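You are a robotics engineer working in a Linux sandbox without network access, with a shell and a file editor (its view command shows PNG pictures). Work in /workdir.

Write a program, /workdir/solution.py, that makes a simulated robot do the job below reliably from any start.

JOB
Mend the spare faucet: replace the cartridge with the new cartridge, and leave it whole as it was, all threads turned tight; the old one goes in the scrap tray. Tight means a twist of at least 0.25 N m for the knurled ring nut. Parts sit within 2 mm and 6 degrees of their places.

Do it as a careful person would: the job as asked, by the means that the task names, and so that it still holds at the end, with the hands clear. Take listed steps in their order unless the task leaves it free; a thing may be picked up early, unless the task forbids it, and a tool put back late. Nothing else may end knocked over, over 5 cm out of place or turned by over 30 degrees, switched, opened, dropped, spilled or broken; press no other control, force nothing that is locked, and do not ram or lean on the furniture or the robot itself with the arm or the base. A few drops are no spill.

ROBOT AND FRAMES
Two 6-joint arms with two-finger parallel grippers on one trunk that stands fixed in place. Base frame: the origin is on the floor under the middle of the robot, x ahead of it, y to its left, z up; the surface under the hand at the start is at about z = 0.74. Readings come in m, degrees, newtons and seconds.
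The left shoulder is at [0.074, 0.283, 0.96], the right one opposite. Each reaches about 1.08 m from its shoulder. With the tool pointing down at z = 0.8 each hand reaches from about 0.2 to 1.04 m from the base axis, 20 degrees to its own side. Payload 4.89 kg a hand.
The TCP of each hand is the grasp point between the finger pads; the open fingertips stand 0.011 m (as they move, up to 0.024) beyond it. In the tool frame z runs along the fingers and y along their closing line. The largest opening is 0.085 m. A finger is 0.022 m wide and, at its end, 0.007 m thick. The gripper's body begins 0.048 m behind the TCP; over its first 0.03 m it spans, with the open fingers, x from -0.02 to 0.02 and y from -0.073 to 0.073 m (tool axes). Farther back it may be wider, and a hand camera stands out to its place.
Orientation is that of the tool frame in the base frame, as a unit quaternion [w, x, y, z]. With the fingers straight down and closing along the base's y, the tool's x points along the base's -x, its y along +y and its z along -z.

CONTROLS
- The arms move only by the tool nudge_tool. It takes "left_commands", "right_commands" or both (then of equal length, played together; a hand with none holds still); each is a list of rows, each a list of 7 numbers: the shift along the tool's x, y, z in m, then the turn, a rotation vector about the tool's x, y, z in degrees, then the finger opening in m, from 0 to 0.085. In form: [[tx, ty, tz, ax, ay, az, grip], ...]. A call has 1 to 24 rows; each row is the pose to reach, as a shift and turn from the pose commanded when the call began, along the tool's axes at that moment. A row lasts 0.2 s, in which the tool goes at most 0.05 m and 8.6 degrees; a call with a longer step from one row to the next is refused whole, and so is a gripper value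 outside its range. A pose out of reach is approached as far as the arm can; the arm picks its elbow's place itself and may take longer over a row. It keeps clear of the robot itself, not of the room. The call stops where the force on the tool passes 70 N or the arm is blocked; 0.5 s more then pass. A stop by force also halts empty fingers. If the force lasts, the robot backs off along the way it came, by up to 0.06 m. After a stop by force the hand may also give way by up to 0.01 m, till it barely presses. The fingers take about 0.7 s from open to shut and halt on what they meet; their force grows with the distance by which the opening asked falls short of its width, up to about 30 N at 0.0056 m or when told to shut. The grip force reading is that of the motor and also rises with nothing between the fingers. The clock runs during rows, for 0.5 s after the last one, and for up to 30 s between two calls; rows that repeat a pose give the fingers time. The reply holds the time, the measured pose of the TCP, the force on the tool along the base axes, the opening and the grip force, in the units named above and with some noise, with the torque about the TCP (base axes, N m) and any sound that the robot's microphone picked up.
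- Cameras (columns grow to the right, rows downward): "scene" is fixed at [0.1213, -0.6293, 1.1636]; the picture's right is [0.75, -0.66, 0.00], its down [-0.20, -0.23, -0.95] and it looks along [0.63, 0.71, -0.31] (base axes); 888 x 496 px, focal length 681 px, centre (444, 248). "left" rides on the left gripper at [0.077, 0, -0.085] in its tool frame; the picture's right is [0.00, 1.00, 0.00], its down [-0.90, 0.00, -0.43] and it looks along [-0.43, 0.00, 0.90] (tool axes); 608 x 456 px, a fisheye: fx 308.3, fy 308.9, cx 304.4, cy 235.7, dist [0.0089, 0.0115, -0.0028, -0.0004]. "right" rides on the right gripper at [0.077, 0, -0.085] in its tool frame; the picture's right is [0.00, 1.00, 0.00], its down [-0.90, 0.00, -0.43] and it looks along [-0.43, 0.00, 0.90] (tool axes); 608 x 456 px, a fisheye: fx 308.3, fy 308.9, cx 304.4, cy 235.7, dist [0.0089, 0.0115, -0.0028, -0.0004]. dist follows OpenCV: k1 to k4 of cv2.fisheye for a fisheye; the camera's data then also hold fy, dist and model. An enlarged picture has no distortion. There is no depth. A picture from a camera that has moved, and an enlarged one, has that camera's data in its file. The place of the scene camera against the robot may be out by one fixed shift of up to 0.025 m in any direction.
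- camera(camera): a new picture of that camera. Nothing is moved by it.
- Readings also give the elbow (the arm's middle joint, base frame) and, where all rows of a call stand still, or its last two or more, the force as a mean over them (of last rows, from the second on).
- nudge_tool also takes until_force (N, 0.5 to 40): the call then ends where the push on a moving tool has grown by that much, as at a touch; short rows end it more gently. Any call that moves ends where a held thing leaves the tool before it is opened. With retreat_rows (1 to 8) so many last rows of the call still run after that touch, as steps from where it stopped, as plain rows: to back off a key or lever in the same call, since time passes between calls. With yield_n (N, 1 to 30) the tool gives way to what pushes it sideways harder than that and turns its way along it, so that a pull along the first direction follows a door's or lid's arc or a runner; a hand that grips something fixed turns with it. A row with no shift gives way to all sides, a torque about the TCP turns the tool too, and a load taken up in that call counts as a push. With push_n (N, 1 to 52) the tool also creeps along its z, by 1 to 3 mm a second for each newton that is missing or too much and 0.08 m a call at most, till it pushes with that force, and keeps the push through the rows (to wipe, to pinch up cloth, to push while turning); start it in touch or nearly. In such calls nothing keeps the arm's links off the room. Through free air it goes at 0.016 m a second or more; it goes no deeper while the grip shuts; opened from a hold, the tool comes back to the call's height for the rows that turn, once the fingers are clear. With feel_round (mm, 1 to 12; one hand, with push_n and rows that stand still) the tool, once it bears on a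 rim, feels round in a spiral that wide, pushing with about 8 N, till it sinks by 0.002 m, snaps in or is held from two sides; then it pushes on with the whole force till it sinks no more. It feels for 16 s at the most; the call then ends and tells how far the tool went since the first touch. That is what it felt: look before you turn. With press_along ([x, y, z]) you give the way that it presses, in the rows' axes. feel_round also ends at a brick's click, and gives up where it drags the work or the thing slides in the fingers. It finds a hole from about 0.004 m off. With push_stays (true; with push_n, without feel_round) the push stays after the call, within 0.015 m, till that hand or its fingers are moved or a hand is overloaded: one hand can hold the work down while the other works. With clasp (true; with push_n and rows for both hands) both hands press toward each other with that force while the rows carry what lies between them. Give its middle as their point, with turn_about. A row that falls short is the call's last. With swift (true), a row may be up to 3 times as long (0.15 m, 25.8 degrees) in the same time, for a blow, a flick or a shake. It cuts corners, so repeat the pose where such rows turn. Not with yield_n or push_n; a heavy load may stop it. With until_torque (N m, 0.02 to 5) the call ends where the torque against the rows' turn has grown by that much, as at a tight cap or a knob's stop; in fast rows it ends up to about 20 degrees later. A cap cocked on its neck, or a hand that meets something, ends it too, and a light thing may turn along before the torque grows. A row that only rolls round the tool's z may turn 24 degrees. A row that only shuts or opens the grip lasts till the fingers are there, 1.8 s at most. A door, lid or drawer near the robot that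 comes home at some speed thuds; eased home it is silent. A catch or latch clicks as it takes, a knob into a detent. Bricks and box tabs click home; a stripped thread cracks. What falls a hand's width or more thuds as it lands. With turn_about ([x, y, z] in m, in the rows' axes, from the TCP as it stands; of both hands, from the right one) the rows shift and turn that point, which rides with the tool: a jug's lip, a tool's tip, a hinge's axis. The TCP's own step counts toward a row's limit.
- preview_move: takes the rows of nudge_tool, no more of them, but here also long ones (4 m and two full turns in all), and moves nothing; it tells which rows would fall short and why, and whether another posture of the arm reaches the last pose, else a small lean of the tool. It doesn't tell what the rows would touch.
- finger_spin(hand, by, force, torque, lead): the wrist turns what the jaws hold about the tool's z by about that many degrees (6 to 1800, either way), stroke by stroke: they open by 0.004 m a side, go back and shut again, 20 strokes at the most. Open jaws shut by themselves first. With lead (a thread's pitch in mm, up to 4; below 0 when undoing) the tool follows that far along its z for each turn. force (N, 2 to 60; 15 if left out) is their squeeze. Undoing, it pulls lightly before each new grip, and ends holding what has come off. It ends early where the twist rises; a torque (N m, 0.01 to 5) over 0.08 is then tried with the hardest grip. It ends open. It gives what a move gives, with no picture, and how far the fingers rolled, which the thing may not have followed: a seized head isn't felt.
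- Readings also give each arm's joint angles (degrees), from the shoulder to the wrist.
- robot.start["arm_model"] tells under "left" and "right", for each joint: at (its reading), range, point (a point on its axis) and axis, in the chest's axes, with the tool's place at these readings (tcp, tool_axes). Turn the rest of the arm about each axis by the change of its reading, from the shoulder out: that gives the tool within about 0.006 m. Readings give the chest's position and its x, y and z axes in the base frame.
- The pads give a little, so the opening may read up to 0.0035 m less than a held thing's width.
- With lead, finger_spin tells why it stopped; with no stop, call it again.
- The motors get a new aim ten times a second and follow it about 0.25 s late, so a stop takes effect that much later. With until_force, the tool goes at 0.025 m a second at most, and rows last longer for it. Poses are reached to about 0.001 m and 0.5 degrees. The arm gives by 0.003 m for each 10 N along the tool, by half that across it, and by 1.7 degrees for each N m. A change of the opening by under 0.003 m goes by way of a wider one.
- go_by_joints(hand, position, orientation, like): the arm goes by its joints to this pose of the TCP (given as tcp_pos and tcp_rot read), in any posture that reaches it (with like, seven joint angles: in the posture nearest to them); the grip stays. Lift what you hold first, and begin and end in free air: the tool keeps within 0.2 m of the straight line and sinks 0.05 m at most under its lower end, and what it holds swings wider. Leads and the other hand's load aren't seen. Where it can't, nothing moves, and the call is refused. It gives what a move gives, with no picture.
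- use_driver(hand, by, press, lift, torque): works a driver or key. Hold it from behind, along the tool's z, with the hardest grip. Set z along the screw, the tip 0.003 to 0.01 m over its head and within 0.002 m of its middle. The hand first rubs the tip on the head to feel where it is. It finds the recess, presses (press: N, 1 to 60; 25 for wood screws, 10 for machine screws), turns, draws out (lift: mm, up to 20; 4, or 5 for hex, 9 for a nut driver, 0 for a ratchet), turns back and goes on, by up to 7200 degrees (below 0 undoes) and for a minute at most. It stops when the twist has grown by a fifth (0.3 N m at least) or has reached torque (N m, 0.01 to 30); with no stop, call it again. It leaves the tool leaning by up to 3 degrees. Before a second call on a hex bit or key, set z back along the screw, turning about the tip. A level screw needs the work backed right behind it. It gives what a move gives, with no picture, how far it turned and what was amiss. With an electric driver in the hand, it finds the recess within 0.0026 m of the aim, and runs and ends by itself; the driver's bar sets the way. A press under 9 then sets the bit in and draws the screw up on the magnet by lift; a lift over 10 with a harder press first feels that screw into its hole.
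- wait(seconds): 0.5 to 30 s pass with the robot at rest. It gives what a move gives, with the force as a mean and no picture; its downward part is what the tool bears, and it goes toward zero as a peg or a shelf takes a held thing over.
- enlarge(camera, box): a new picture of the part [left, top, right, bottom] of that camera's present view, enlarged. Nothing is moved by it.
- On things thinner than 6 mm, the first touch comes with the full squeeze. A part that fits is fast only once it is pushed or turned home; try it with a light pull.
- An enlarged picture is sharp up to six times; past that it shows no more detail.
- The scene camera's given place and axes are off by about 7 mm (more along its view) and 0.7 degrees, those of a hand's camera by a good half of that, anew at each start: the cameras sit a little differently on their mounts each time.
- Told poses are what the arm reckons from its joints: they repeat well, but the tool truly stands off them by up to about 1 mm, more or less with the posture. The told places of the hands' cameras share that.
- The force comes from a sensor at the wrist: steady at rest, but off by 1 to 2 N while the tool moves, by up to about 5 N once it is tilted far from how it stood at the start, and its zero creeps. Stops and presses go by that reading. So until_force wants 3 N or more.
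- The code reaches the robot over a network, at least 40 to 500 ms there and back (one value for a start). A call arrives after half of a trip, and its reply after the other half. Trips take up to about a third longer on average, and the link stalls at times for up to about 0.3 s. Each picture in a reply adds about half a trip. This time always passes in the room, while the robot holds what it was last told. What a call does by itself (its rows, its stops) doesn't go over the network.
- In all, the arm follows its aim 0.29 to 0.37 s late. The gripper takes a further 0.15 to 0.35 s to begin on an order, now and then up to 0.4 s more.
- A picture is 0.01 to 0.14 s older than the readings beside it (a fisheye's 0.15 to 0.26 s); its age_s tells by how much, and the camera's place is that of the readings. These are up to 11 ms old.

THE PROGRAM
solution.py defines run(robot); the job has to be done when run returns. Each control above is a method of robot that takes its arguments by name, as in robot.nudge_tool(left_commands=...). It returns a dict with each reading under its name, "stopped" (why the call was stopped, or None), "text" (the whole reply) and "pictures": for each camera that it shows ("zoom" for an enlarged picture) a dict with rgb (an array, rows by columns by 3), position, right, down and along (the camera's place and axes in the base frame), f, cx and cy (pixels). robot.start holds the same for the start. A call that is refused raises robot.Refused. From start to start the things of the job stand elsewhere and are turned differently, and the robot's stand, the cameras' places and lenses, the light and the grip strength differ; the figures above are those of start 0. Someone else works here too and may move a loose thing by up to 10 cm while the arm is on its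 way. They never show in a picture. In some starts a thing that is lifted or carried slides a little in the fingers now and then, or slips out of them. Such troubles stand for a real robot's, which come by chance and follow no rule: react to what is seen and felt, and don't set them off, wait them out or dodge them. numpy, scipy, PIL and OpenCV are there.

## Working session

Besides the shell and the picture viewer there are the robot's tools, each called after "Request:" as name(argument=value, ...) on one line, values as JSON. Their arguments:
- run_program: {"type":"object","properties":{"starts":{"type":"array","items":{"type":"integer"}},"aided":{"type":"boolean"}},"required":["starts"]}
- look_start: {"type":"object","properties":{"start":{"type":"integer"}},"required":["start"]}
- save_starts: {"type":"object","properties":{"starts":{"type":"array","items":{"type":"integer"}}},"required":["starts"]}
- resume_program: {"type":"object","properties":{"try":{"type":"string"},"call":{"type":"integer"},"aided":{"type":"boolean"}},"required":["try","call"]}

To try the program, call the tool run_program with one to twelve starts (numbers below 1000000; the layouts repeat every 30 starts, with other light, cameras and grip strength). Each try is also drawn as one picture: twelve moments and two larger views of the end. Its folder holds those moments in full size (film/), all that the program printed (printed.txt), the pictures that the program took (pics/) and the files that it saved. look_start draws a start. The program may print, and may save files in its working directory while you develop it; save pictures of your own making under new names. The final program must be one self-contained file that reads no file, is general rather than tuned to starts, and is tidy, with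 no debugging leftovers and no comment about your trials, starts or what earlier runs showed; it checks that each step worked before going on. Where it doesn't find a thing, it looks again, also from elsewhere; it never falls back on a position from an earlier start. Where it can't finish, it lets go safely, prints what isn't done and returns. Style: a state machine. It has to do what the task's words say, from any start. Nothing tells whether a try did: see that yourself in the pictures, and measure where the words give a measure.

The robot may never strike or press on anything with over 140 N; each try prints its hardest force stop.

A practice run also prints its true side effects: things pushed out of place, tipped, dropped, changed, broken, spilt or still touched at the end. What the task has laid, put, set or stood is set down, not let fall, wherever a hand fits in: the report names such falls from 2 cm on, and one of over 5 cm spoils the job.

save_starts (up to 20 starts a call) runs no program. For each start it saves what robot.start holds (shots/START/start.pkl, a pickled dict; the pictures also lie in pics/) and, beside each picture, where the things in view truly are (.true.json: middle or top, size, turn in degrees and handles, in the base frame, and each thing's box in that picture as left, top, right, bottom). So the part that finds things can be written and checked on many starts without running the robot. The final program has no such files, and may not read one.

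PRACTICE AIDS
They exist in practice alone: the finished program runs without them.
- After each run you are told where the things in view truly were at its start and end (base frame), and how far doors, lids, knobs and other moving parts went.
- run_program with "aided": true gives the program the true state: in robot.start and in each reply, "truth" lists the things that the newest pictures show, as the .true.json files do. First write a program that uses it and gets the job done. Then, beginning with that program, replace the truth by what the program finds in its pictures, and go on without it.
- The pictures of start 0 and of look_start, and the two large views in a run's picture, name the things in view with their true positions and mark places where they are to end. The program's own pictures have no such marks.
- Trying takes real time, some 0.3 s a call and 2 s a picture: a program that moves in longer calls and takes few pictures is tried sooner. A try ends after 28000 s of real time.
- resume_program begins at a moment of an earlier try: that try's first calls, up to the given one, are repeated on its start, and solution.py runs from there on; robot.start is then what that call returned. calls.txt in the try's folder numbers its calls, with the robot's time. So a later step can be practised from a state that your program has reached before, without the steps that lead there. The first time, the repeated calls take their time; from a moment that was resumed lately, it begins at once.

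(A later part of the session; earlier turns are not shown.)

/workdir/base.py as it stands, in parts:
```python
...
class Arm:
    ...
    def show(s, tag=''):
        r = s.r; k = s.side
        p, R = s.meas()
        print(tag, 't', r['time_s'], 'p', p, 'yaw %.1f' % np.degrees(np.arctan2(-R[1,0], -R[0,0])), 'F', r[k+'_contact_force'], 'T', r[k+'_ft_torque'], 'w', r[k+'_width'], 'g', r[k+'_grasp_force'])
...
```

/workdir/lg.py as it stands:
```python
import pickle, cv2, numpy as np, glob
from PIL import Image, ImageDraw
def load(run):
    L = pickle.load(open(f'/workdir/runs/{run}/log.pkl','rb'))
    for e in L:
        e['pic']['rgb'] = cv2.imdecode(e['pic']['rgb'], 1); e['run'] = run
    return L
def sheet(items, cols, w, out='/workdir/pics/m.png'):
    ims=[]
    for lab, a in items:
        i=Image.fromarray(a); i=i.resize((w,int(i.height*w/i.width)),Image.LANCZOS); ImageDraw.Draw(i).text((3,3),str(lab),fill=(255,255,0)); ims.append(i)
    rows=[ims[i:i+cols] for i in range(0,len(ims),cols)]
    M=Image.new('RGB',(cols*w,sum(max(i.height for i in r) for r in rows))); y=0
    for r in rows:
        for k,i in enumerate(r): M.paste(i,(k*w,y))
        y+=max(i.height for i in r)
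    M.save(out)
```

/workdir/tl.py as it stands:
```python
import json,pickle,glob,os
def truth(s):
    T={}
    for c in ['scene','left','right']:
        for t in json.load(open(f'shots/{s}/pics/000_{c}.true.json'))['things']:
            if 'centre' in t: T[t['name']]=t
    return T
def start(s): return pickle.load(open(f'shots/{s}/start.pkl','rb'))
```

View /workdir/pics/m.png

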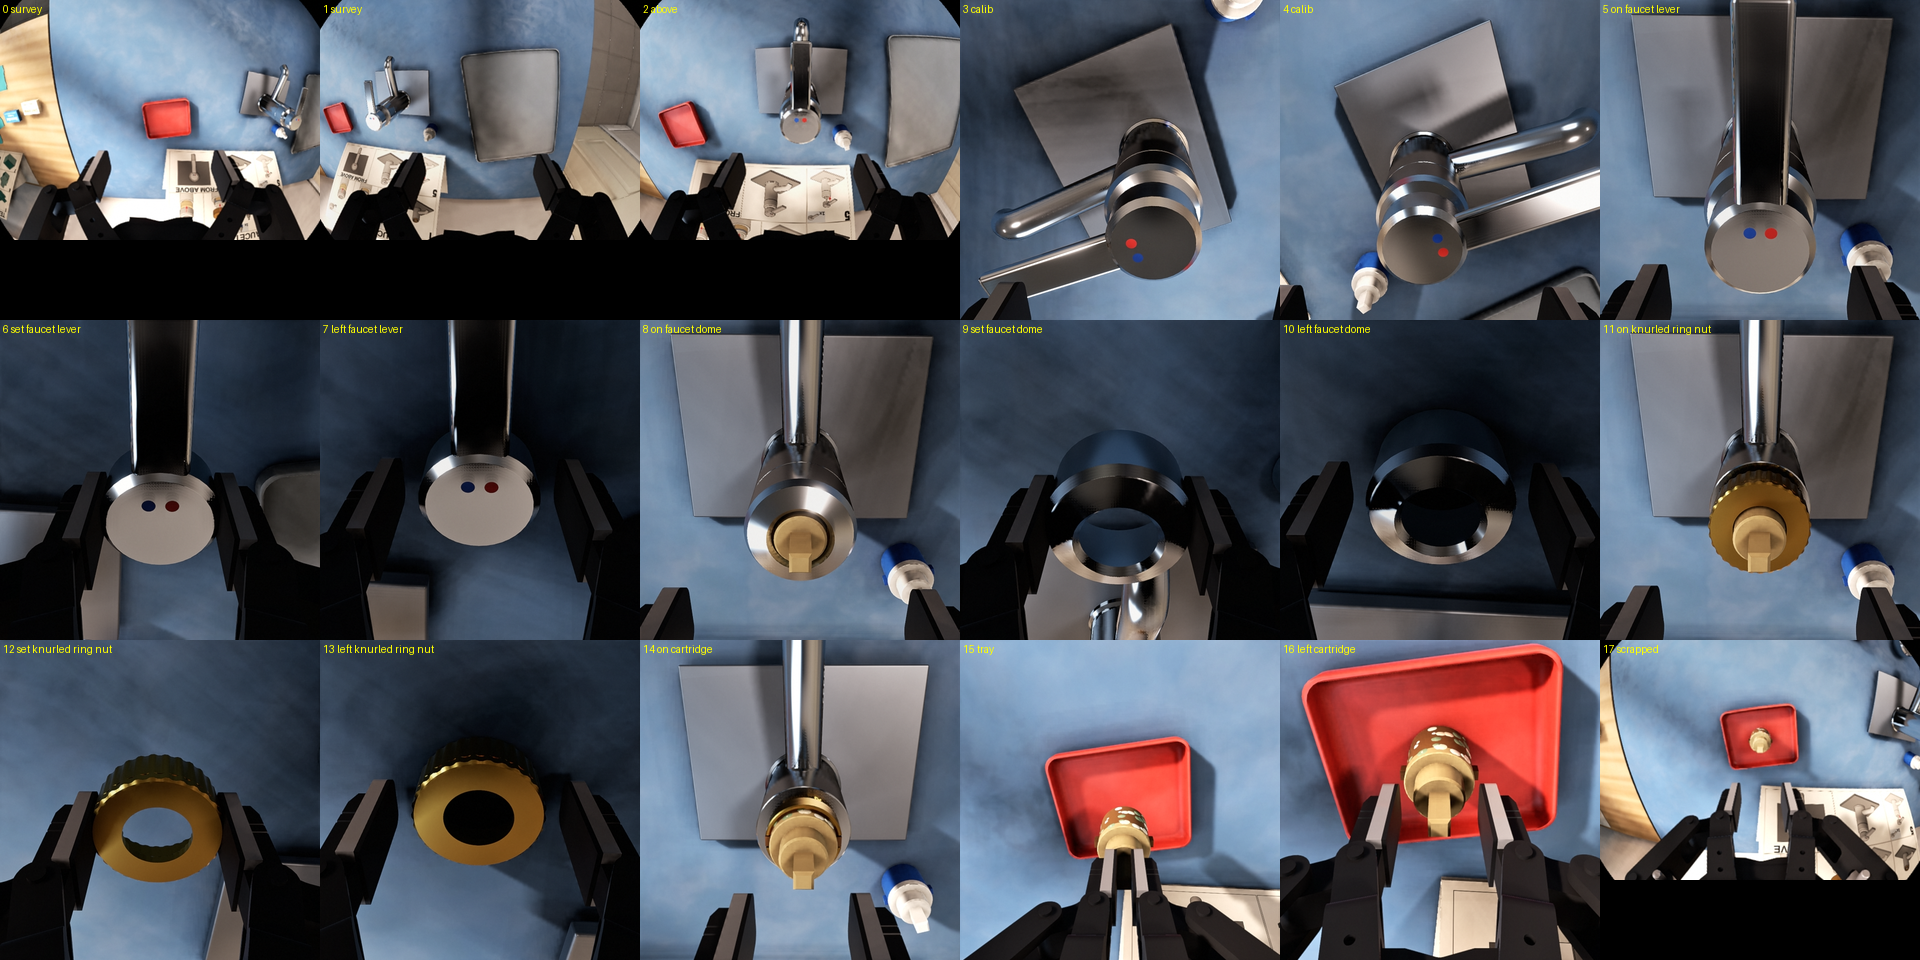

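View /workdir/pics/m2.png

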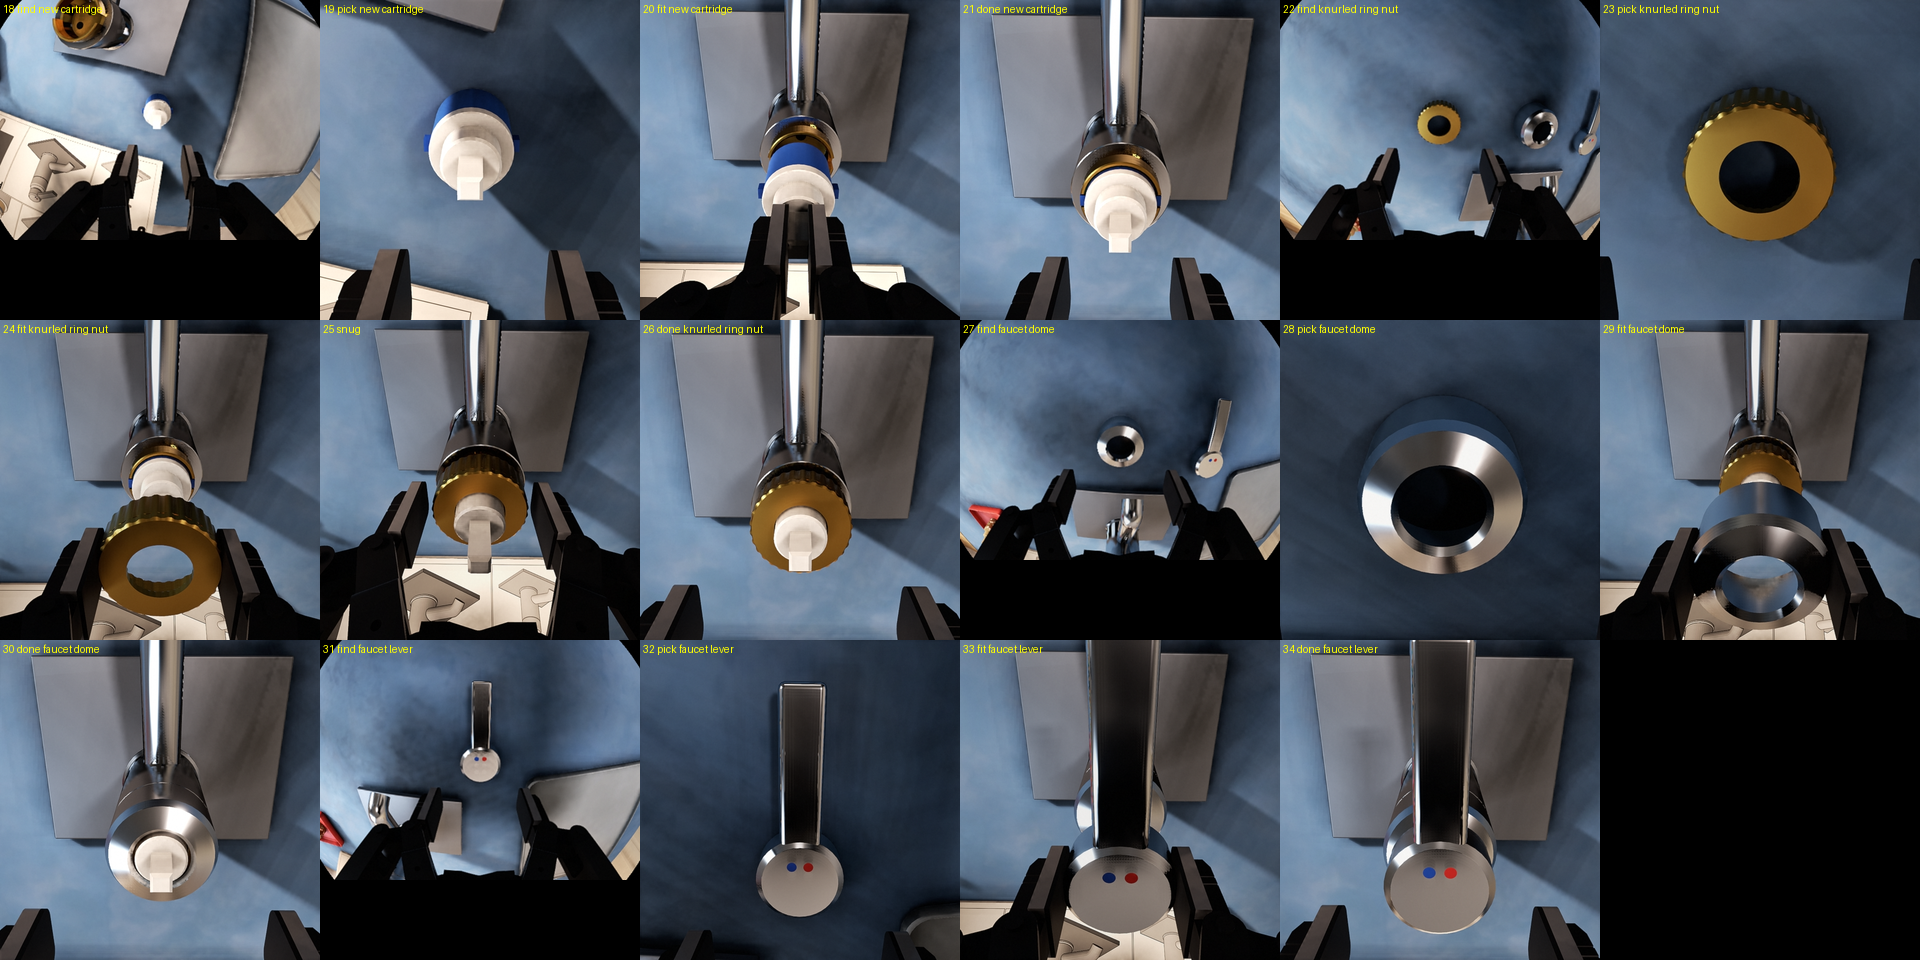

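View /workdir/pics/m3.png

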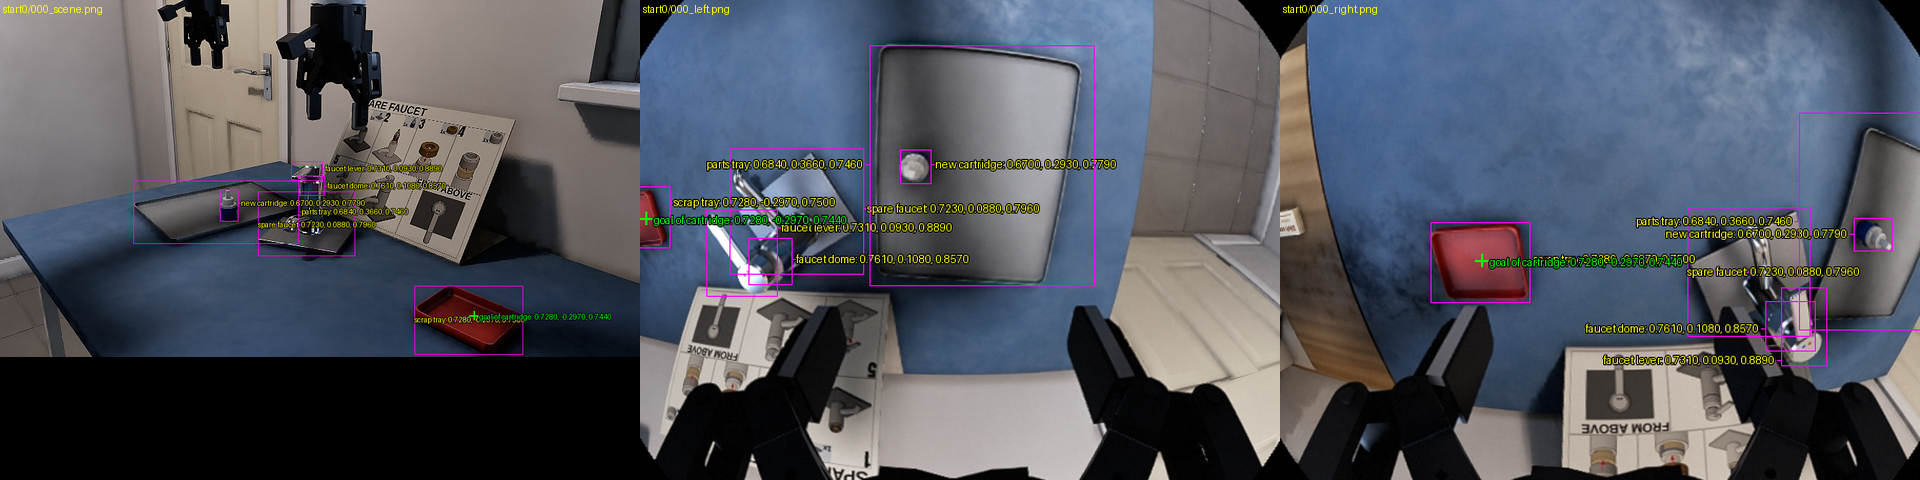

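```bash
cd /workdir && python3 -c "
import lg
L=lg.load('019_start2')
lg.sheet([(f'{i} '+L[i]['tag'],L[i]['pic']['rgb']) for i in (3,8,19,21,28,32)],3,608,'pics/m.png')
print({k:(v if k!='rgb' else 0) for k,v in L[3]['pic'].items()})
for k,v in L[3]['truth'].items(): print(v)
"; ls runs/004_start0/pics runs/012_start1/pics runs/013_start1/pics | grep png | tr '\n' ' '
python3 -c "
import tl,numpy as np
for s in range(20):
    T=tl.truth(s); f=T['spare faucet']; t=T.get('scrap tray'); c=T.get('new cartridge'); d=T['faucet dome']
    print(s,d['centre'],f['yaw'],f['foot_top_z'],'tray',t and t['centre'][:2],t and round(np.hypot(t['centre'][0]-.06,t['centre'][1]+.42),2),'R->f',round(np.hypot(d['centre'][0]-.06,d['centre'][1]+.42),2),'L->f',round(np.hypot(d['centre'][0]-.06,d['centre'][1]-.42),2),'new',c and c['centre'], [T[k]['centre'][:2] for k in T if 'leaf' in k or 'parts' in k])
"
```

```text
{'position': array([0.6306, 0.0942, 1.0344]), 'right': array([ 0.9079, -0.4192,  0.    ]), 'down': array([-0.3777, -0.8183,  0.4332]), 'along': array([-0.1815, -0.3934, -0.9013]), 'f': 651.8, 'cx': 366.7, 'cy': 412.8, 'age_s': 0.194, 'rgb': 0}
{'name': 'spare faucet', 'centre': [0.555, 0.028, 0.796], 'size': [0.17, 0.175, 0.112], 'yaw': -94.0, 'tilt': 0, 'foot_top_z': [0.74, 0.852]}
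{'name': 'new cartridge', 'centre': [0.693, 0.107, 0.775], 'size': [0.04, 0.035, 0.07], 'yaw': 102.0, 'tilt': 0, 'foot_top_z': [0.74, 0.81]}
{'name': 'faucet dome', 'centre': [0.598, 0.025, 0.857], 'size': [0.052, 0.052, 0.033], 'yaw': -94.0, 'tilt': 0, 'foot_top_z': [0.84, 0.873]}
{'name': 'faucet lever', 'centre': [0.565, 0.027, 0.889], 'size': [0.044, 0.11, 0.022], 'yaw': -94.0, 'tilt': 0, 'foot_top_z': [0.878, 0.9]}
{'name': 'parts tray', 'centre': [0.632, 0.349, 0.746], 'size': [0.26, 0.33, 0.013], 'yaw': -82.0, 'tilt': 0, 'foot_top_z': [0.74, 0.753]}
{'name': 'scrap tray', 'centre': [0.655, -0.282, 0.75], 'size': [0.13, 0.11, 0.02], 'yaw': -83.0, 'tilt': 0, 'foot_top_z': [0.74, 0.76]}
{'name': 'spare faucet leaflet', 'centre': [0.873, -0.079, 0.873], 'size': [0.42, 0.193, 0.265], 'yaw': -94.0, 'tilt': 0, 'foot_top_z': [0.74, 1.005]}
000_left.png 000_right.png 000_scene.png 002_right.png 003_zoom.png 004_zoom.png 005_zoom.png 006_zoom.png 013_zoom.png 018_zoom.png 023_zoom.png 028_zoom.png 033_left.png 034_zoom.png 039_left.png 074_zoom.png 081_left.png 082_zoom.png 086_zoom.png 089_zoom.png 095_zoom.png 096_scene.png 097_zoom.png 105_left.png 106_zoom.png 113_zoom.png 116_zoom.png 121_zoom.png 122_left.png 127_left.png 0 [0.761, 0.108, 0.857] -62.0 [0.74, 0.852] tray [0.728, -0.297] 0.68 R->f 0.88 L->f 0.77 new [0.67, 0.293, 0.779] [[0.684, 0.366]]
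1 [0.754, 0.008, 0.857] -100.0 [0.74, 0.852] tray None None R->f 0.82 L->f 0.81 new [0.792, 0.4, 0.779] []
2 [0.598, 0.025, 0.857] -94.0 [0.74, 0.852] tray [0.655, -0.282] 0.61 R->f 0.7 L->f 0.67 new [0.693, 0.107, 0.775] [[0.632, 0.349], [0.873, -0.079]]
3 [0.674, 0.025, 0.857] -137.0 [0.74, 0.852] tray [0.668, -0.225] 0.64 R->f 0.76 L->f 0.73 new [0.554, 0.304, 0.779] [[0.634, 0.41]]
4 [0.69, -0.008, 0.857] -71.0 [0.74, 0.852] tray [0.818, -0.328] 0.76 R->f 0.75 L->f 0.76 new [0.725, 0.145, 0.775] []
5 [0.649, 0.102, 0.857] -83.0 [0.74, 0.852] tray None None R->f 0.79 L->f 0.67 new [0.774, 0.38, 0.779] [[0.704, 0.471]]
6 [0.799, -0.042, 0.857] -107.0 [0.74, 0.852] tray None None R->f 0.83 L->f 0.87 new [0.637, 0.267, 0.779] []
7 [0.659, 0.057, 0.857] -42.0 [0.74, 0.852] tray [0.646, -0.258] 0.61 R->f 0.77 L->f 0.7 new [0.605, 0.255, 0.775] [[0.642, 0.449]]
8 [0.793, 0.068, 0.857] -120.0 [0.74, 0.852] tray None None R->f 0.88 L->f 0.81 new [0.706, 0.382, 0.779] []
9 [0.808, 0.006, 0.857] -51.0 [0.74, 0.852] tray None None R->f 0.86 L->f 0.85 new [0.652, 0.355, 0.779] [[0.765, 0.329]]
10 [0.689, -0.082, 0.857] -72.0 [0.74, 0.852] tray [0.694, -0.367] 0.64 R->f 0.71 L->f 0.8 new [0.598, 0.331, 0.779] []
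11 [0.762, 0.032, 0.857] -79.0 [0.74, 0.852] tray [0.749, -0.318] 0.7 R->f 0.83 L->f 0.8 new [0.688, 0.337, 0.779] []
12 [0.664, 0.066, 0.857] -71.0 [0.74, 0.852] tray [0.746, -0.345] 0.69 R->f 0.78 L->f 0.7 new [0.568, 0.336, 0.779] [[0.703, 0.416], [0.883, -0.041]]
13 [0.779, 0.021, 0.857] -91.0 [0.74, 0.852] tray [0.789, -0.325] 0.74 R->f 0.84 L->f 0.82 new [0.639, 0.226, 0.775] []
14 [0.72, 0.082, 0.857] -109.0 [0.74, 0.852] tray [0.724, -0.327] 0.67 R->f 0.83 L->f 0.74 new [0.576, 0.336, 0.779] []
15 [0.674, 0.162, 0.857] -102.0 [0.74, 0.852] tray [0.679, -0.033] 0.73 R->f 0.85 L->f 0.67 new [0.612, 0.361, 0.779] [[0.901, -0.034]]
16 [0.628, -0.067, 0.857] -110.0 [0.74, 0.852] tray None None R->f 0.67 L->f 0.75 new [0.645, 0.314, 0.779] [[0.703, 0.301]]
17 [0.625, 0.011, 0.857] -31.0 [0.74, 0.852] tray [0.693, -0.313] 0.64 R->f 0.71 L->f 0.7 new [0.673, 0.355, 0.779] [[0.683, 0.33], [0.929, -0.06]]
18 [0.783, -0.025, 0.857] -90.0 [0.74, 0.852] tray [0.751, -0.346] 0.69 R->f 0.82 L->f 0.85 new [0.732, 0.133, 0.775] [[0.791, 0.403], [0.968, 0.011]]
19 [0.697, 0.006, 0.857] -150.0 [0.74, 0.852] tray [0.663, -0.214] 0.64 R->f 0.77 L->f 0.76 new [0.726, 0.421, 0.779] [[0.757, 0.416], [0.965, -0.047]]
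```

View /workdir/pics/m.png

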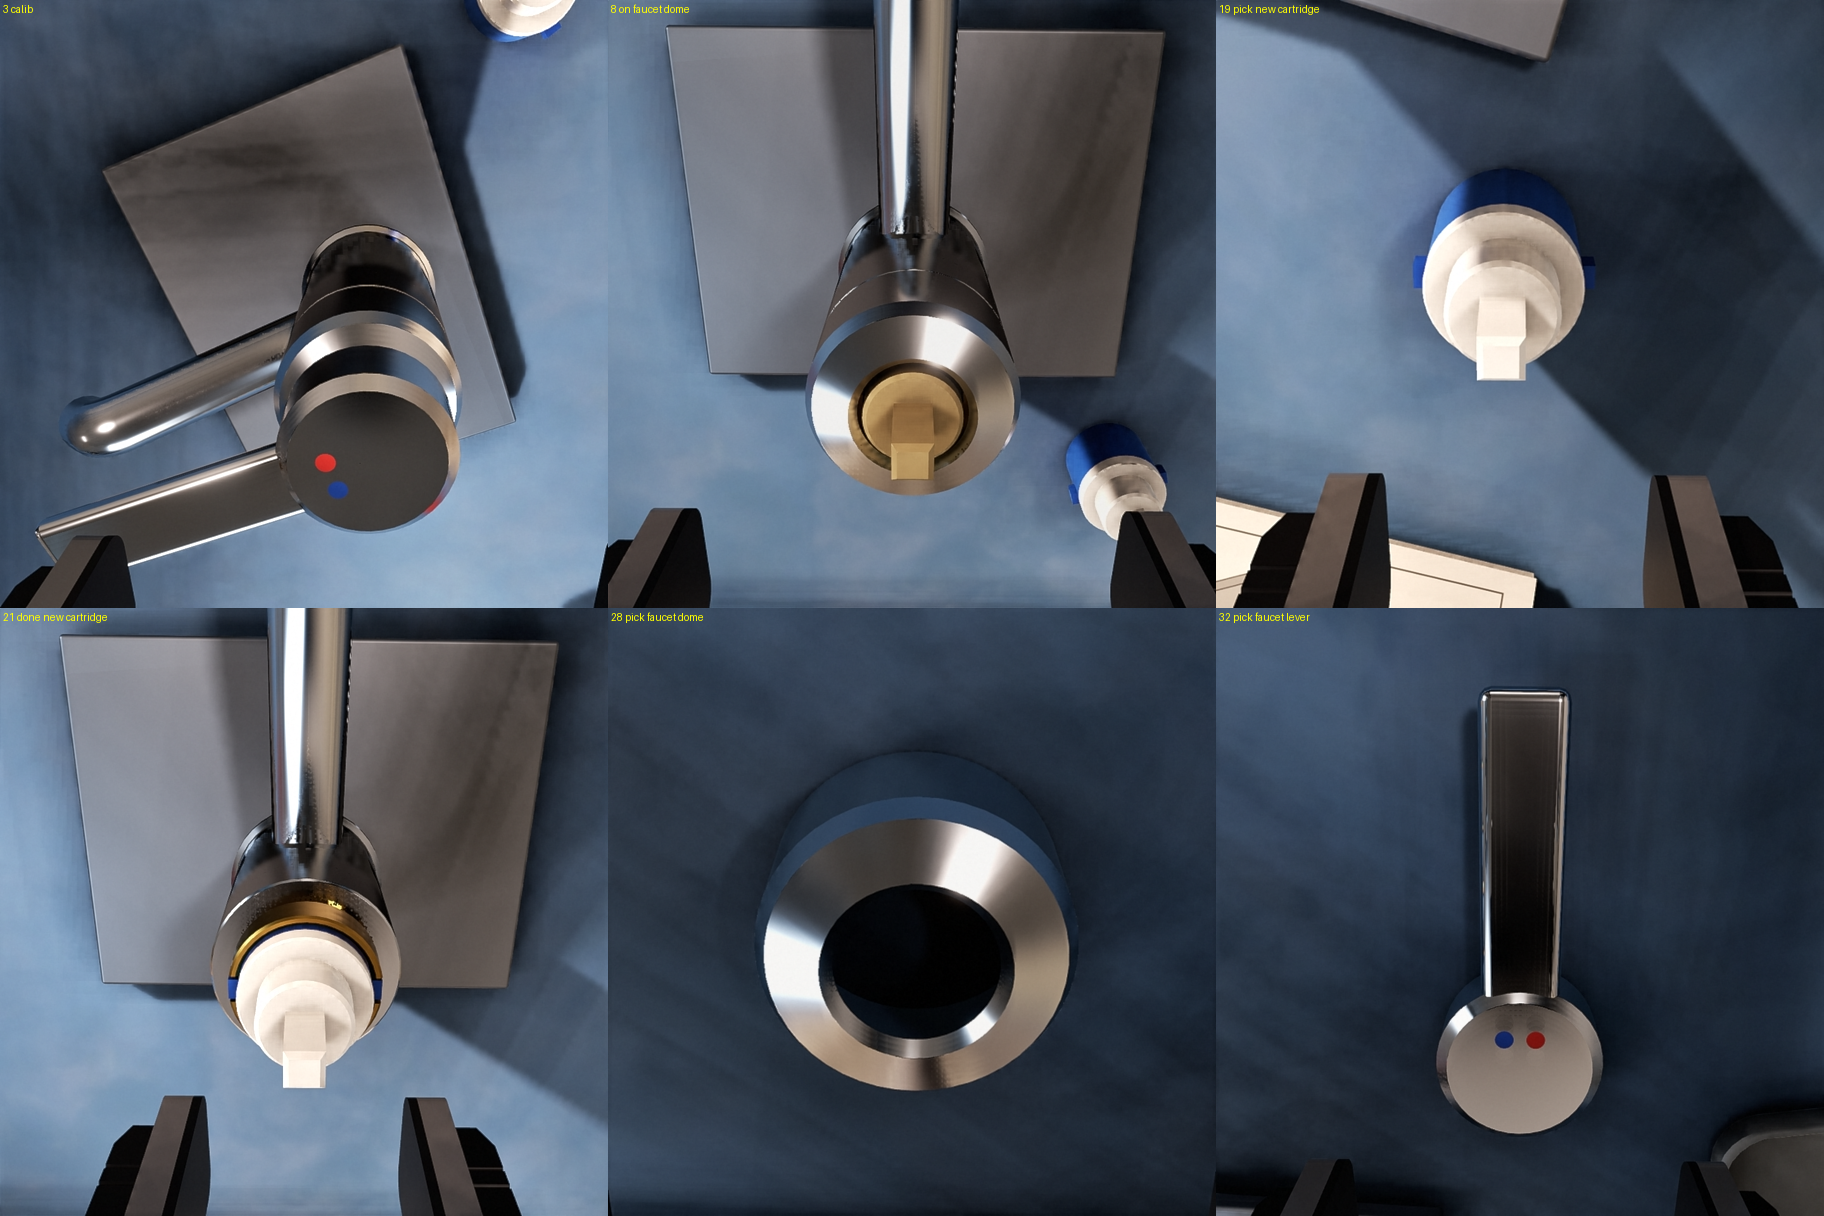

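```bash
mkdir -p /workdir/src && cd /workdir/src && cat > p1_geom.py <<'EOF'
import math

import cv2
import numpy as np
from scipy.spatial.transform import Rotation

MM = 0.001
TABLE = 0.74
UP = np.array([0.0, 0.0, 1.0])


# ---------------------------------------------------------------- geometry

def turn(vector):
    """Rotation matrix of a rotation vector in degrees."""
    return cv2.Rodrigues(np.radians(np.asarray(vector, float)))[0]


def turn_vector(matrix):
    return Rotation.from_matrix(matrix).as_rotvec(degrees=True)


def about_z(degrees):
    return turn([0, 0, degrees])


def wrap(degrees, period=360.0):
    return (degrees + period / 2) % period - period / 2


def bearing(vector):
    return math.degrees(math.atan2(vector[1], vector[0]))


def length(vector):
    return float(np.linalg.norm(vector))


class Pose:
    """A rigid placing: origin p and axes R (columns)."""

    def __init__(self, p=(0, 0, 0), R=None):
        self.p = np.array(p, float)
        self.R = np.eye(3) if R is None else np.array(R, float)

    def __mul__(self, other):
        return Pose(self.p + self.R @ other.p, self.R @ other.R)

    def inverse(self):
        return Pose(-self.R.T @ self.p, self.R.T)

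    def carry(self, points):
        return np.asarray(points, float) @ self.R.T + self.p

    def local(self, points):
        return (np.asarray(points, float) - self.p) @ self.R

    def shifted(self, shift, spin=(0, 0, 0)):
        """Shifted, and turned about its own origin, along the outer axes."""
        return Pose(self.p + shift, turn(spin) @ self.R)

    @property
    def yaw(self):
        return bearing(self.R[:, 0])

    @property
    def tilt(self):
        return math.degrees(math.acos(np.clip(self.R[2, 2], -1, 1)))


# ---------------------------------------------------------------- shapes

class Lathe:
    """A turned piece, given by its closed (radius, height) section in mm."""
    CELL = 0.25 * MM

    def __init__(self, section, rings=None):
        self.section = np.array(section, float) * MM
        self.rings = self.section if rings is None else np.array(rings, float).reshape(-1, 2) * MM
        self.low = self.section[:, 1].min() - 2 * self.CELL
        cells = (self.section - [0, self.low]) / self.CELL
        solid = np.zeros(np.ceil(cells.max(0)[::-1]).astype(int) + 3, np.uint8)
        cv2.fillPoly(solid, [np.round(cells).astype(np.int32)], 1)
        self.solid = cv2.erode(solid, np.ones((3, 3), np.uint8), borderType=cv2.BORDER_REPLICATE) > 0

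    def contains(self, points):
        column = (np.hypot(points[..., 0], points[..., 1]) / self.CELL + 0.5).astype(int)
        row = ((points[..., 2] - self.low) / self.CELL + 0.5).astype(int)
        return self.solid[np.clip(row, 0, len(self.solid) - 1), np.minimum(column, self.solid.shape[1] - 1)]

    def outline(self, eye, spacing):
        for radius, height in self.rings:
            angle = np.linspace(0, 2 * np.pi, int(2 * np.pi * radius / spacing), endpoint=False)
            cos, sin = np.cos(angle), np.sin(angle)
            yield np.c_[radius * cos, radius * sin, height + 0 * cos], np.c_[-sin, cos, 0 * cos]
        distance, toward = math.hypot(eye[0], eye[1]), math.atan2(eye[1], eye[0])
        for (r0, z0), (r1, z1) in zip(self.section, self.section[1:]):
            if z1 - z0 > 4 * MM and r0 == r1 and 0 < r0 < distance:
                for angle in toward + math.acos(r0 / distance) * np.array([-1, 1]):
                    x, y = r0 * math.cos(angle), r0 * math.sin(angle)
                    yield segment([x, y, z0], [x, y, z1], spacing)

    def hull(self):
        angle = np.radians(np.arange(0, 360, 15))
        return np.vstack([np.c_[r * np.cos(angle), r * np.sin(angle), z + 0 * angle] for r, z in self.section])


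class Block:
    """A box, given by its spans in mm; edges is 'all', 'top' or 'none'."""

    def __init__(self, x, y, z, edges='all'):
        self.spans, self.edges = np.array([x, y, z], float) * MM, edges

    def contains(self, points):
        inside = np.ones(points.shape[:-1], bool)
        for axis, (low, high) in enumerate(self.spans):
            inside &= (points[..., axis] > low + 0.2 * MM) & (points[..., axis] < high - 0.2 * MM)
        return inside

    def outline(self, eye, spacing):
        corners = self.hull()
        for a in range(8):
            for bit in (1, 2, 4):
                if not a & bit and (self.edges == 'all' or self.edges == 'top' and a & 1):
                    yield segment(corners[a], corners[a | bit], spacing)

    def hull(self):
        return np.array([[x, y, z] for x in self.spans[0] for y in self.spans[1] for z in self.spans[2]])


def segment(start, end, spacing):
    start, span = np.array(start, float), np.subtract(end, start)
    count = max(1, round(length(span) / spacing))
    return start + np.outer((np.arange(count) + 0.5) / count, span), np.tile(span / length(span), (count, 1))


class Shape:
    """Pieces, each with its pose in the shape's frame."""
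    SIGHT = np.r_[np.arange(1.2, 50, 1.6), np.arange(50, 200, 4.0)] * MM

    def __init__(self, *pieces):
        self.pieces = [piece if isinstance(piece, tuple) else (piece, Pose()) for piece in pieces]

    def joined(self, other, pose):
        return Shape(*self.pieces, *[(piece, pose * place) for piece, place in other.pieces])

    def hull(self):
        return np.vstack([place.carry(piece.hull()) for piece, place in self.pieces])

    def hides(self, points, eye):
        rays = eye - points
        rays /= np.linalg.norm(rays, axis=1, keepdims=True)
        hidden = np.zeros(len(points), bool)
        for piece, place in self.pieces:
            path = place.local(points)[:, None] + self.SIGHT[:, None] * (rays @ place.R)[:, None]
            hidden |= piece.contains(path).any(1)
        return hidden

    def edges(self, eye, spacing):
        """Points on the edges that the shape turns to the eye, with their directions."""
        found = [(place.carry(points), along @ place.R.T) for piece, place in self.pieces
                 for points, along in piece.outline(place.local(eye), spacing)]
        points, along = (np.vstack(column) for column in zip(*found))
        seen = ~self.hides(points, eye)
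        return points[seen], along[seen]
EOF
cat > p3_view.py <<'EOF'


# ---------------------------------------------------------------- pictures

def gripper_shape(width):
    """The fingers and the palm in the tool frame, as far as they block the view."""
    half = width / MM / 2
    tip = 24.5 - 13 * (half / 42.5) ** 2.6
    pieces = [Block((-22, 22), (-75, 75), (-90, -44), 'none')]
    for side in (-1, 1):
        for x, inner, outer, end in ((12, half - 0.5, half + 9, tip), (15, half + 6, half + 22, tip - 22),
                                     (21, half + 4, half + 38, tip - 44)):
            pieces.append(Block((-x, x), sorted((side * inner, side * outer)), (-60, end), 'none'))
    return Shape(*pieces)


def sample(image, uv):
    """Bilinear values of an image at an array of (column, row) places."""
    flat = np.ascontiguousarray(uv, np.float32).reshape(-1, 2)
    padded = np.zeros((-(-len(flat) // 1024) * 1024, 2), np.float32)
    padded[:len(flat)] = flat
    values = cv2.remap(image, padded.reshape(-1, 1024, 2), None, cv2.INTER_LINEAR, borderMode=cv2.BORDER_CONSTANT)
    return values.reshape(len(padded), -1)[:len(flat)].reshape(uv.shape[:-1] + image.shape[2:])


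class View:
    """A picture with its camera, and the things that may stand before what it is to show."""

    def __init__(self, picture, mount=None, screens=()):
        self.data, self.rgb, self.screens = picture, picture['rgb'], list(screens)
        axes = Rotation.from_matrix(np.transpose([picture[key] for key in ('right', 'down', 'along')])).as_matrix()
        self.told = Pose(picture['position'], axes)
        self.camera = self.told * (mount or Pose())
        self.fisheye = picture.get('model') == 'fisheye'
        self.focal = np.array([picture['f'], picture['fy'] if self.fisheye else picture['f']])
        self.centre = np.array([picture['cx'], picture['cy']]) - 0.5
        self.size = np.array(self.rgb.shape[1::-1])
        self.fields = {}

    def project(self, points, camera=None):
        local = (camera or self.camera).local(points)
        if not self.fisheye:
            return self.centre + self.focal * local[..., :2] / np.maximum(local[..., 2:], 1e-4)
        across = np.hypot(local[..., 0], local[..., 1]) + 1e-9
        angle = np.arctan2(across, local[..., 2])
        bent = angle * np.polyval([*self.data['dist'][::-1], 1], angle ** 2)
        return self.centre + self.focal * local[..., :2] * (bent / across)[..., None]

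    def shows(self, uv, margin=3):
        inside = ((uv > margin) & (uv < self.size - 1 - margin)).all(-1)
        return inside & (np.linalg.norm(uv - self.centre, axis=-1) < 335) if self.fisheye else inside

    def screened(self, points):
        hidden = np.zeros(len(points), bool)
        for shape, pose in self.screens:
            hidden |= shape.hides(pose.local(points), pose.local(self.camera.p))
        return hidden

    def scale(self, point):
        """Pixels for each metre at that point."""
        return self.focal[0] / length(point - self.camera.p)

    def field(self, blur=0.0):
        """Edge strength and direction as a double-angle vector, free of contrast and its sign."""
        blur = round(blur * 2) / 2 if blur < 3 else round(blur)
        if not self.fields:
            smooth = cv2.GaussianBlur(np.log(self.rgb.astype(np.float32) + 16), (0, 0), 0.9)
            gx, gy = (cv2.Sobel(smooth, -1, *order, scale=1 / 8) for order in ((1, 0), (0, 1)))
            xx, yy, xy = (gx * gx).sum(2), (gy * gy).sum(2), (gx * gy).sum(2)
            around = cv2.GaussianBlur(xx + yy, (0, 0), 2.5) + 0.018 ** 2
            self.fields[0] = np.dstack([xx - yy, 2 * xy]) / (0.5 * (xx + yy) + around)[..., None]
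        if blur not in self.fields:
            self.fields[blur] = cv2.GaussianBlur(self.fields[0], (0, 0), blur) * math.hypot(1, blur / 1.3)
        return self.fields[blur]

    def edges(self, shape, pose, spacing):
        """The shape's edge points that this picture shows, and their directions, in the shape's frame."""
        points, along = shape.edges(pose.local(self.camera.p), spacing)
        placed = pose.carry(points)
        uv = self.project(placed)
        step = np.linalg.norm(self.project(placed + MM * along @ pose.R.T) - uv, axis=1)
        keep = self.shows(uv) & (step > 0.25 * MM * self.scale(pose.p))
        keep[keep] = ~self.screened(placed[keep])
        return points[keep], along[keep]

    def normals(self, points, along):
        uv = self.project(points)
        step = self.project(points + 0.5 * MM * along) - uv
        step /= np.linalg.norm(step, axis=-1, keepdims=True) + 1e-9
        return uv, np.stack([-step[..., 1], step[..., 0]], -1)

    def response(self, uv, normal, blur=0.0):
        """How well the picture's edges at uv run across these normals."""
        field = sample(self.field(blur), uv)
        nx, ny = normal[..., 0], normal[..., 1]
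        return field[..., 0] * (nx * nx - ny * ny) + field[..., 1] * 2 * nx * ny


def match(view, shape, pose, spacing=1.5 * MM):
    """The share of the shape's edges that the picture bears out."""
    points, along = view.edges(shape, pose, spacing)
    if len(points) < 20:
        return 0.0
    uv, normal = view.normals(pose.carry(points), along @ pose.R.T)
    offsets = np.linspace(-1, 1, 3) * max(0.7, 0.25 * MM * view.scale(pose.p))
    best = view.response(uv[:, None] + offsets[:, None] * normal[:, None], normal[:, None]).max(1)
    return float(np.clip(best / 0.7, -0.3, 1).mean())


def adjust(scene, spread, reaches, spacing=1.5 * MM):
    """Fits parameters so that shapes lie on the pictures' edges.

    scene(x) lists (view, camera, shape, pose); x starts at zero with the given spread.
    Each of the reaches is one round, with edges sought so far to either side."""
    spread = np.array(spread, float)
    x = np.zeros(len(spread))
    for reach in reaches:
        marks = []
        for view, camera, shape, pose in scene(x):
            view.camera = camera
            points, along = view.edges(shape, pose, spacing)
            uv, normal = view.normals(pose.carry(points), along @ pose.R.T)
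            span = max(1.5, reach * view.scale(pose.p))
            offsets = np.arange(-math.ceil(2 * span), math.ceil(2 * span) + 1) * 0.5
            profile = view.response(uv[:, None] + offsets[:, None] * normal[:, None], normal[:, None], 0.5)
            peak = np.clip((profile * np.exp(-0.7 * (offsets / span) ** 2)).argmax(1), 1, len(offsets) - 2)
            before, top, after = (profile[np.arange(len(uv)), peak + k] for k in (-1, 0, 1))
            offset = offsets[peak] + np.clip(0.25 * (after - before) / np.maximum(2 * top - before - after, 1e-3), -1, 1)
            weight = np.clip(top - 0.15, 0, 0.6)
            marks.append((points, normal, uv + offset[:, None] * normal, weight, span))

        def misses(values):
            return np.concatenate([((view.project(pose.carry(points), camera) - target) * normal).sum(1)
                                   for (view, camera, _, pose), (points, normal, target, _, _) in zip(scene(values), marks)])

        weight = np.concatenate([mark[3] for mark in marks])
        width = np.concatenate([np.full(len(mark[3]), max(0.6, 0.4 * mark[4])) for mark in marks])
        miss = misses(x)
        slope = np.transpose([(misses(x + 0.01 * step) - miss) / 0.01 for step in np.diag(spread)])
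        change = np.zeros(len(x))
        for _ in range(6):
            trust = 0.1 * weight / (1 + ((miss + slope @ change) / width) ** 2) ** 2
            change = -np.linalg.solve((slope.T * trust) @ slope + np.eye(len(x)), slope.T @ (trust * miss) + x / spread)
        x = x + change * spread
    for view, camera, _, _ in scene(x):
        view.camera = camera
    return x
EOF
cat > ../dv.py <<'EOF'
import glob,sys,pickle,time
for f in sorted(glob.glob('/workdir/src/p[1-4]_*.py')): exec(compile(open(f).read(),f,'exec'))
import lg
np.set_printoptions(precision=4, suppress=True, linewidth=200)
RUNS=['018_start3','018_start4','018_start7']+['019_start%d'%i for i in (2,5,6,9,10,12,15,17)]
def mkview(e,mount=None):
    return View(e['pic'],mount,[(gripper_shape(e['width']),Pose(*e['pose']))])
def overlay(v,items,sp=1.0*MM,img=None):
    im=(v.rgb.copy() if img is None else img)
    for sh,po in items:
        P,_=v.edges(sh,po,sp)
        for u in v.project(po.carry(P)):
            cv2.circle(im,tuple(np.round(u*16).astype(int)),12,(0,255,0),-1,cv2.LINE_AA,4)
    return im
def tfaucet(T):
    t=T['spare faucet']; y=t['yaw']+90
    return Pose([*(np.array(t['centre'][:2])+0.0425*about_z(y)[:2,0]),TABLE],about_z(y))
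EOF
cd /workdir && cat > t1.py <<'EOF'
from dv import *
def F(g):
    return Shape(Block((g[0],g[1]),(-g[2],g[2]),(0,g[3]),'top'), Lathe([(0,8),(26,8),(26,128),(22,133),(22,157),(g[4],160),(0,160)],[(g[4],160)]), Block((-135,0),(-13,13),(50,112),'none'),Block((-90,0),(-11,11),(148,158),'none'))
g=[-100,30,85,8,19.5]
L=lg.load(RUNS[3]); out=[]
for i in (3,4,5):
    e=L[i]; v=mkview(e); out.append((i,overlay(v,[(F(g),tfaucet(e['truth']))])))
    f=v.field(); out.append((i,np.clip(np.linalg.norm(f,axis=2)*200,0,255).astype(np.uint8)[...,None].repeat(3,2)))
lg.sheet(out[::2]+out[1::2],3,608)
EOF
python3 t1.py
```

```text
(no output)
```

View /workdir/pics/m.png

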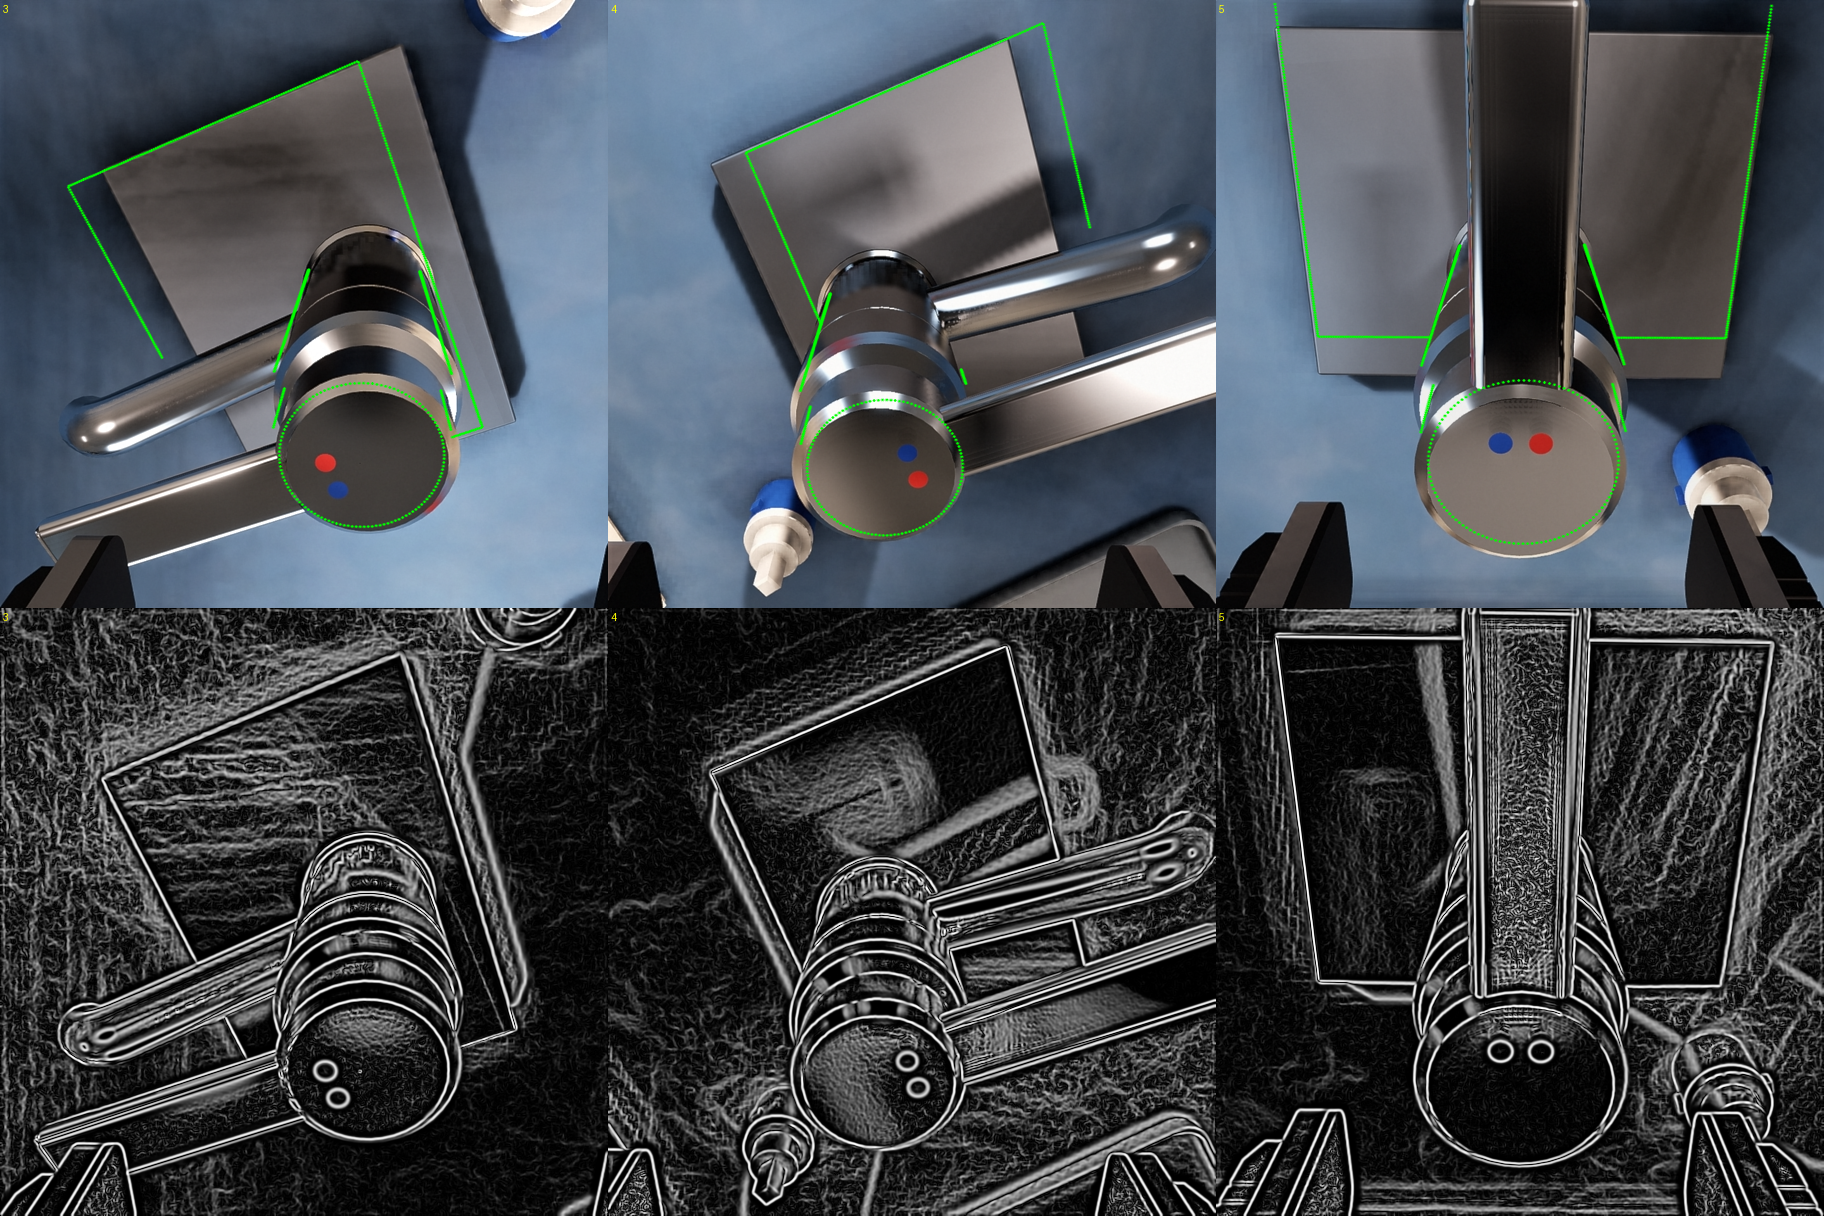

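```bash
cd /workdir && sed -i 's/0.018 \*\* 2/0.035 ** 2/' src/p3_view.py && cat > t2.py <<'EOF'
from dv import *
def F(g):
    return Shape(Block((g[0],g[1]),(-g[2],g[2]),(0,g[3]),'top'), Lathe([(0,8),(26,8),(26,125),(22,133),(22,g[6]),(g[4],160),(0,160)],[(g[4],160),(g[5],g[6])]), Block((-135,0),(-13,13),(50,112),'none'),Block((-90,0),(-11,11),(148,158),'none'))
g=[-85,45,85,8,19.5,22,157.5]
CAL={}
for run in RUNS:
    L=lg.load(run); es=[e for e in L if e['tag'] in('calib','on faucet lever')][:3]
    vs=[mkview(e) for e in es]; f0=tfaucet(es[0]['truth']); sh=F(g)
    def scene(x): return [(v,v.told*Pose(x[:3],turn(x[3:6])),sh,f0.shifted([x[6],x[7],0],[0,0,x[8]])) for v in vs]
    t=time.time()
    x=adjust(scene,[.004]*3+[.5]*3+[.001,.001,1],np.array([6,5,4,3,2,1.5,1,.6,.6])*MM)
    f=scene(x)[0][3]
    print(run,(x[:3]/MM).round(1),x[3:6].round(2),(x[6:8]/MM).round(1),x[8].round(2),[round(match(v,sh,f),2) for v in vs],round(time.time()-t,1))
    CAL[run]=(x,f.p,f.R)
    if run==RUNS[3]: lg.sheet([(0,overlay(v,[(sh,f)],2*MM)) for v in vs],3,608)
pickle.dump(CAL,open('cal.pkl','wb'))
EOF
python3 t2.py
```

```text
018_start3 [-1.1  4.8 -1.6] [ 0.6   0.03 -0.07] [-0.7  0.8] -0.41 [0.77, 0.74, 0.82] 0.4
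018_start4 [ 1.8  2.9 -4.1] [ 0.22  0.02 -0.04] [1.6 1.1] -0.03 [0.79, 0.84, 0.78] 0.5
018_start7 [ 0.5 -0.   5.4] [0.5  0.31 0.16] [ 0.8 -1. ] 0.09 [0.8, 0.83, 0.81] 0.5
019_start2 [ 0.7 -1.2  3.3] [-0.   -0.16 -0.18] [ 1.6 -0.7] -0.3 [0.81, 0.77, 0.82] 0.4
019_start5 [-1.   2.9  4.7] [ 0.46  0.03 -0.03] [ 1.  -1.3] -0.23 [0.78, 0.85, 0.81] 0.4
019_start6 [-2.4  1.   2. ] [0.23 0.45 0.15] [-2.1 -0.5] -0.48 [0.81, 0.77, 0.79] 0.4
019_start9 [-4.1  2.8  4.2] [ 0.22 -0.43 -0.2 ] [-0.8  0. ] -0.34 [0.79, 0.81, 0.79] 0.4
019_start10 [1.  1.7 0.7] [ 0.28  0.05 -0.11] [-0.9  0.2] -0.39 [0.8, 0.8, 0.78] 0.4
019_start12 [-1.7 -1.1  3.1] [0.58 0.19 0.13] [-0.8 -1.1] 0.01 [0.84, 0.79, 0.77] 0.4
019_start15 [-0.8  1.9  0.7] [ 0.59  0.08 -0.12] [0.4 0.8] -0.62 [0.78, 0.81, 0.82] 0.4
019_start17 [ 1.   1.9 13.7] [ 0.52 -0.16  0.11] [0.1 0.7] 0.75 [0.76, 0.81, 0.78] 0.5
```

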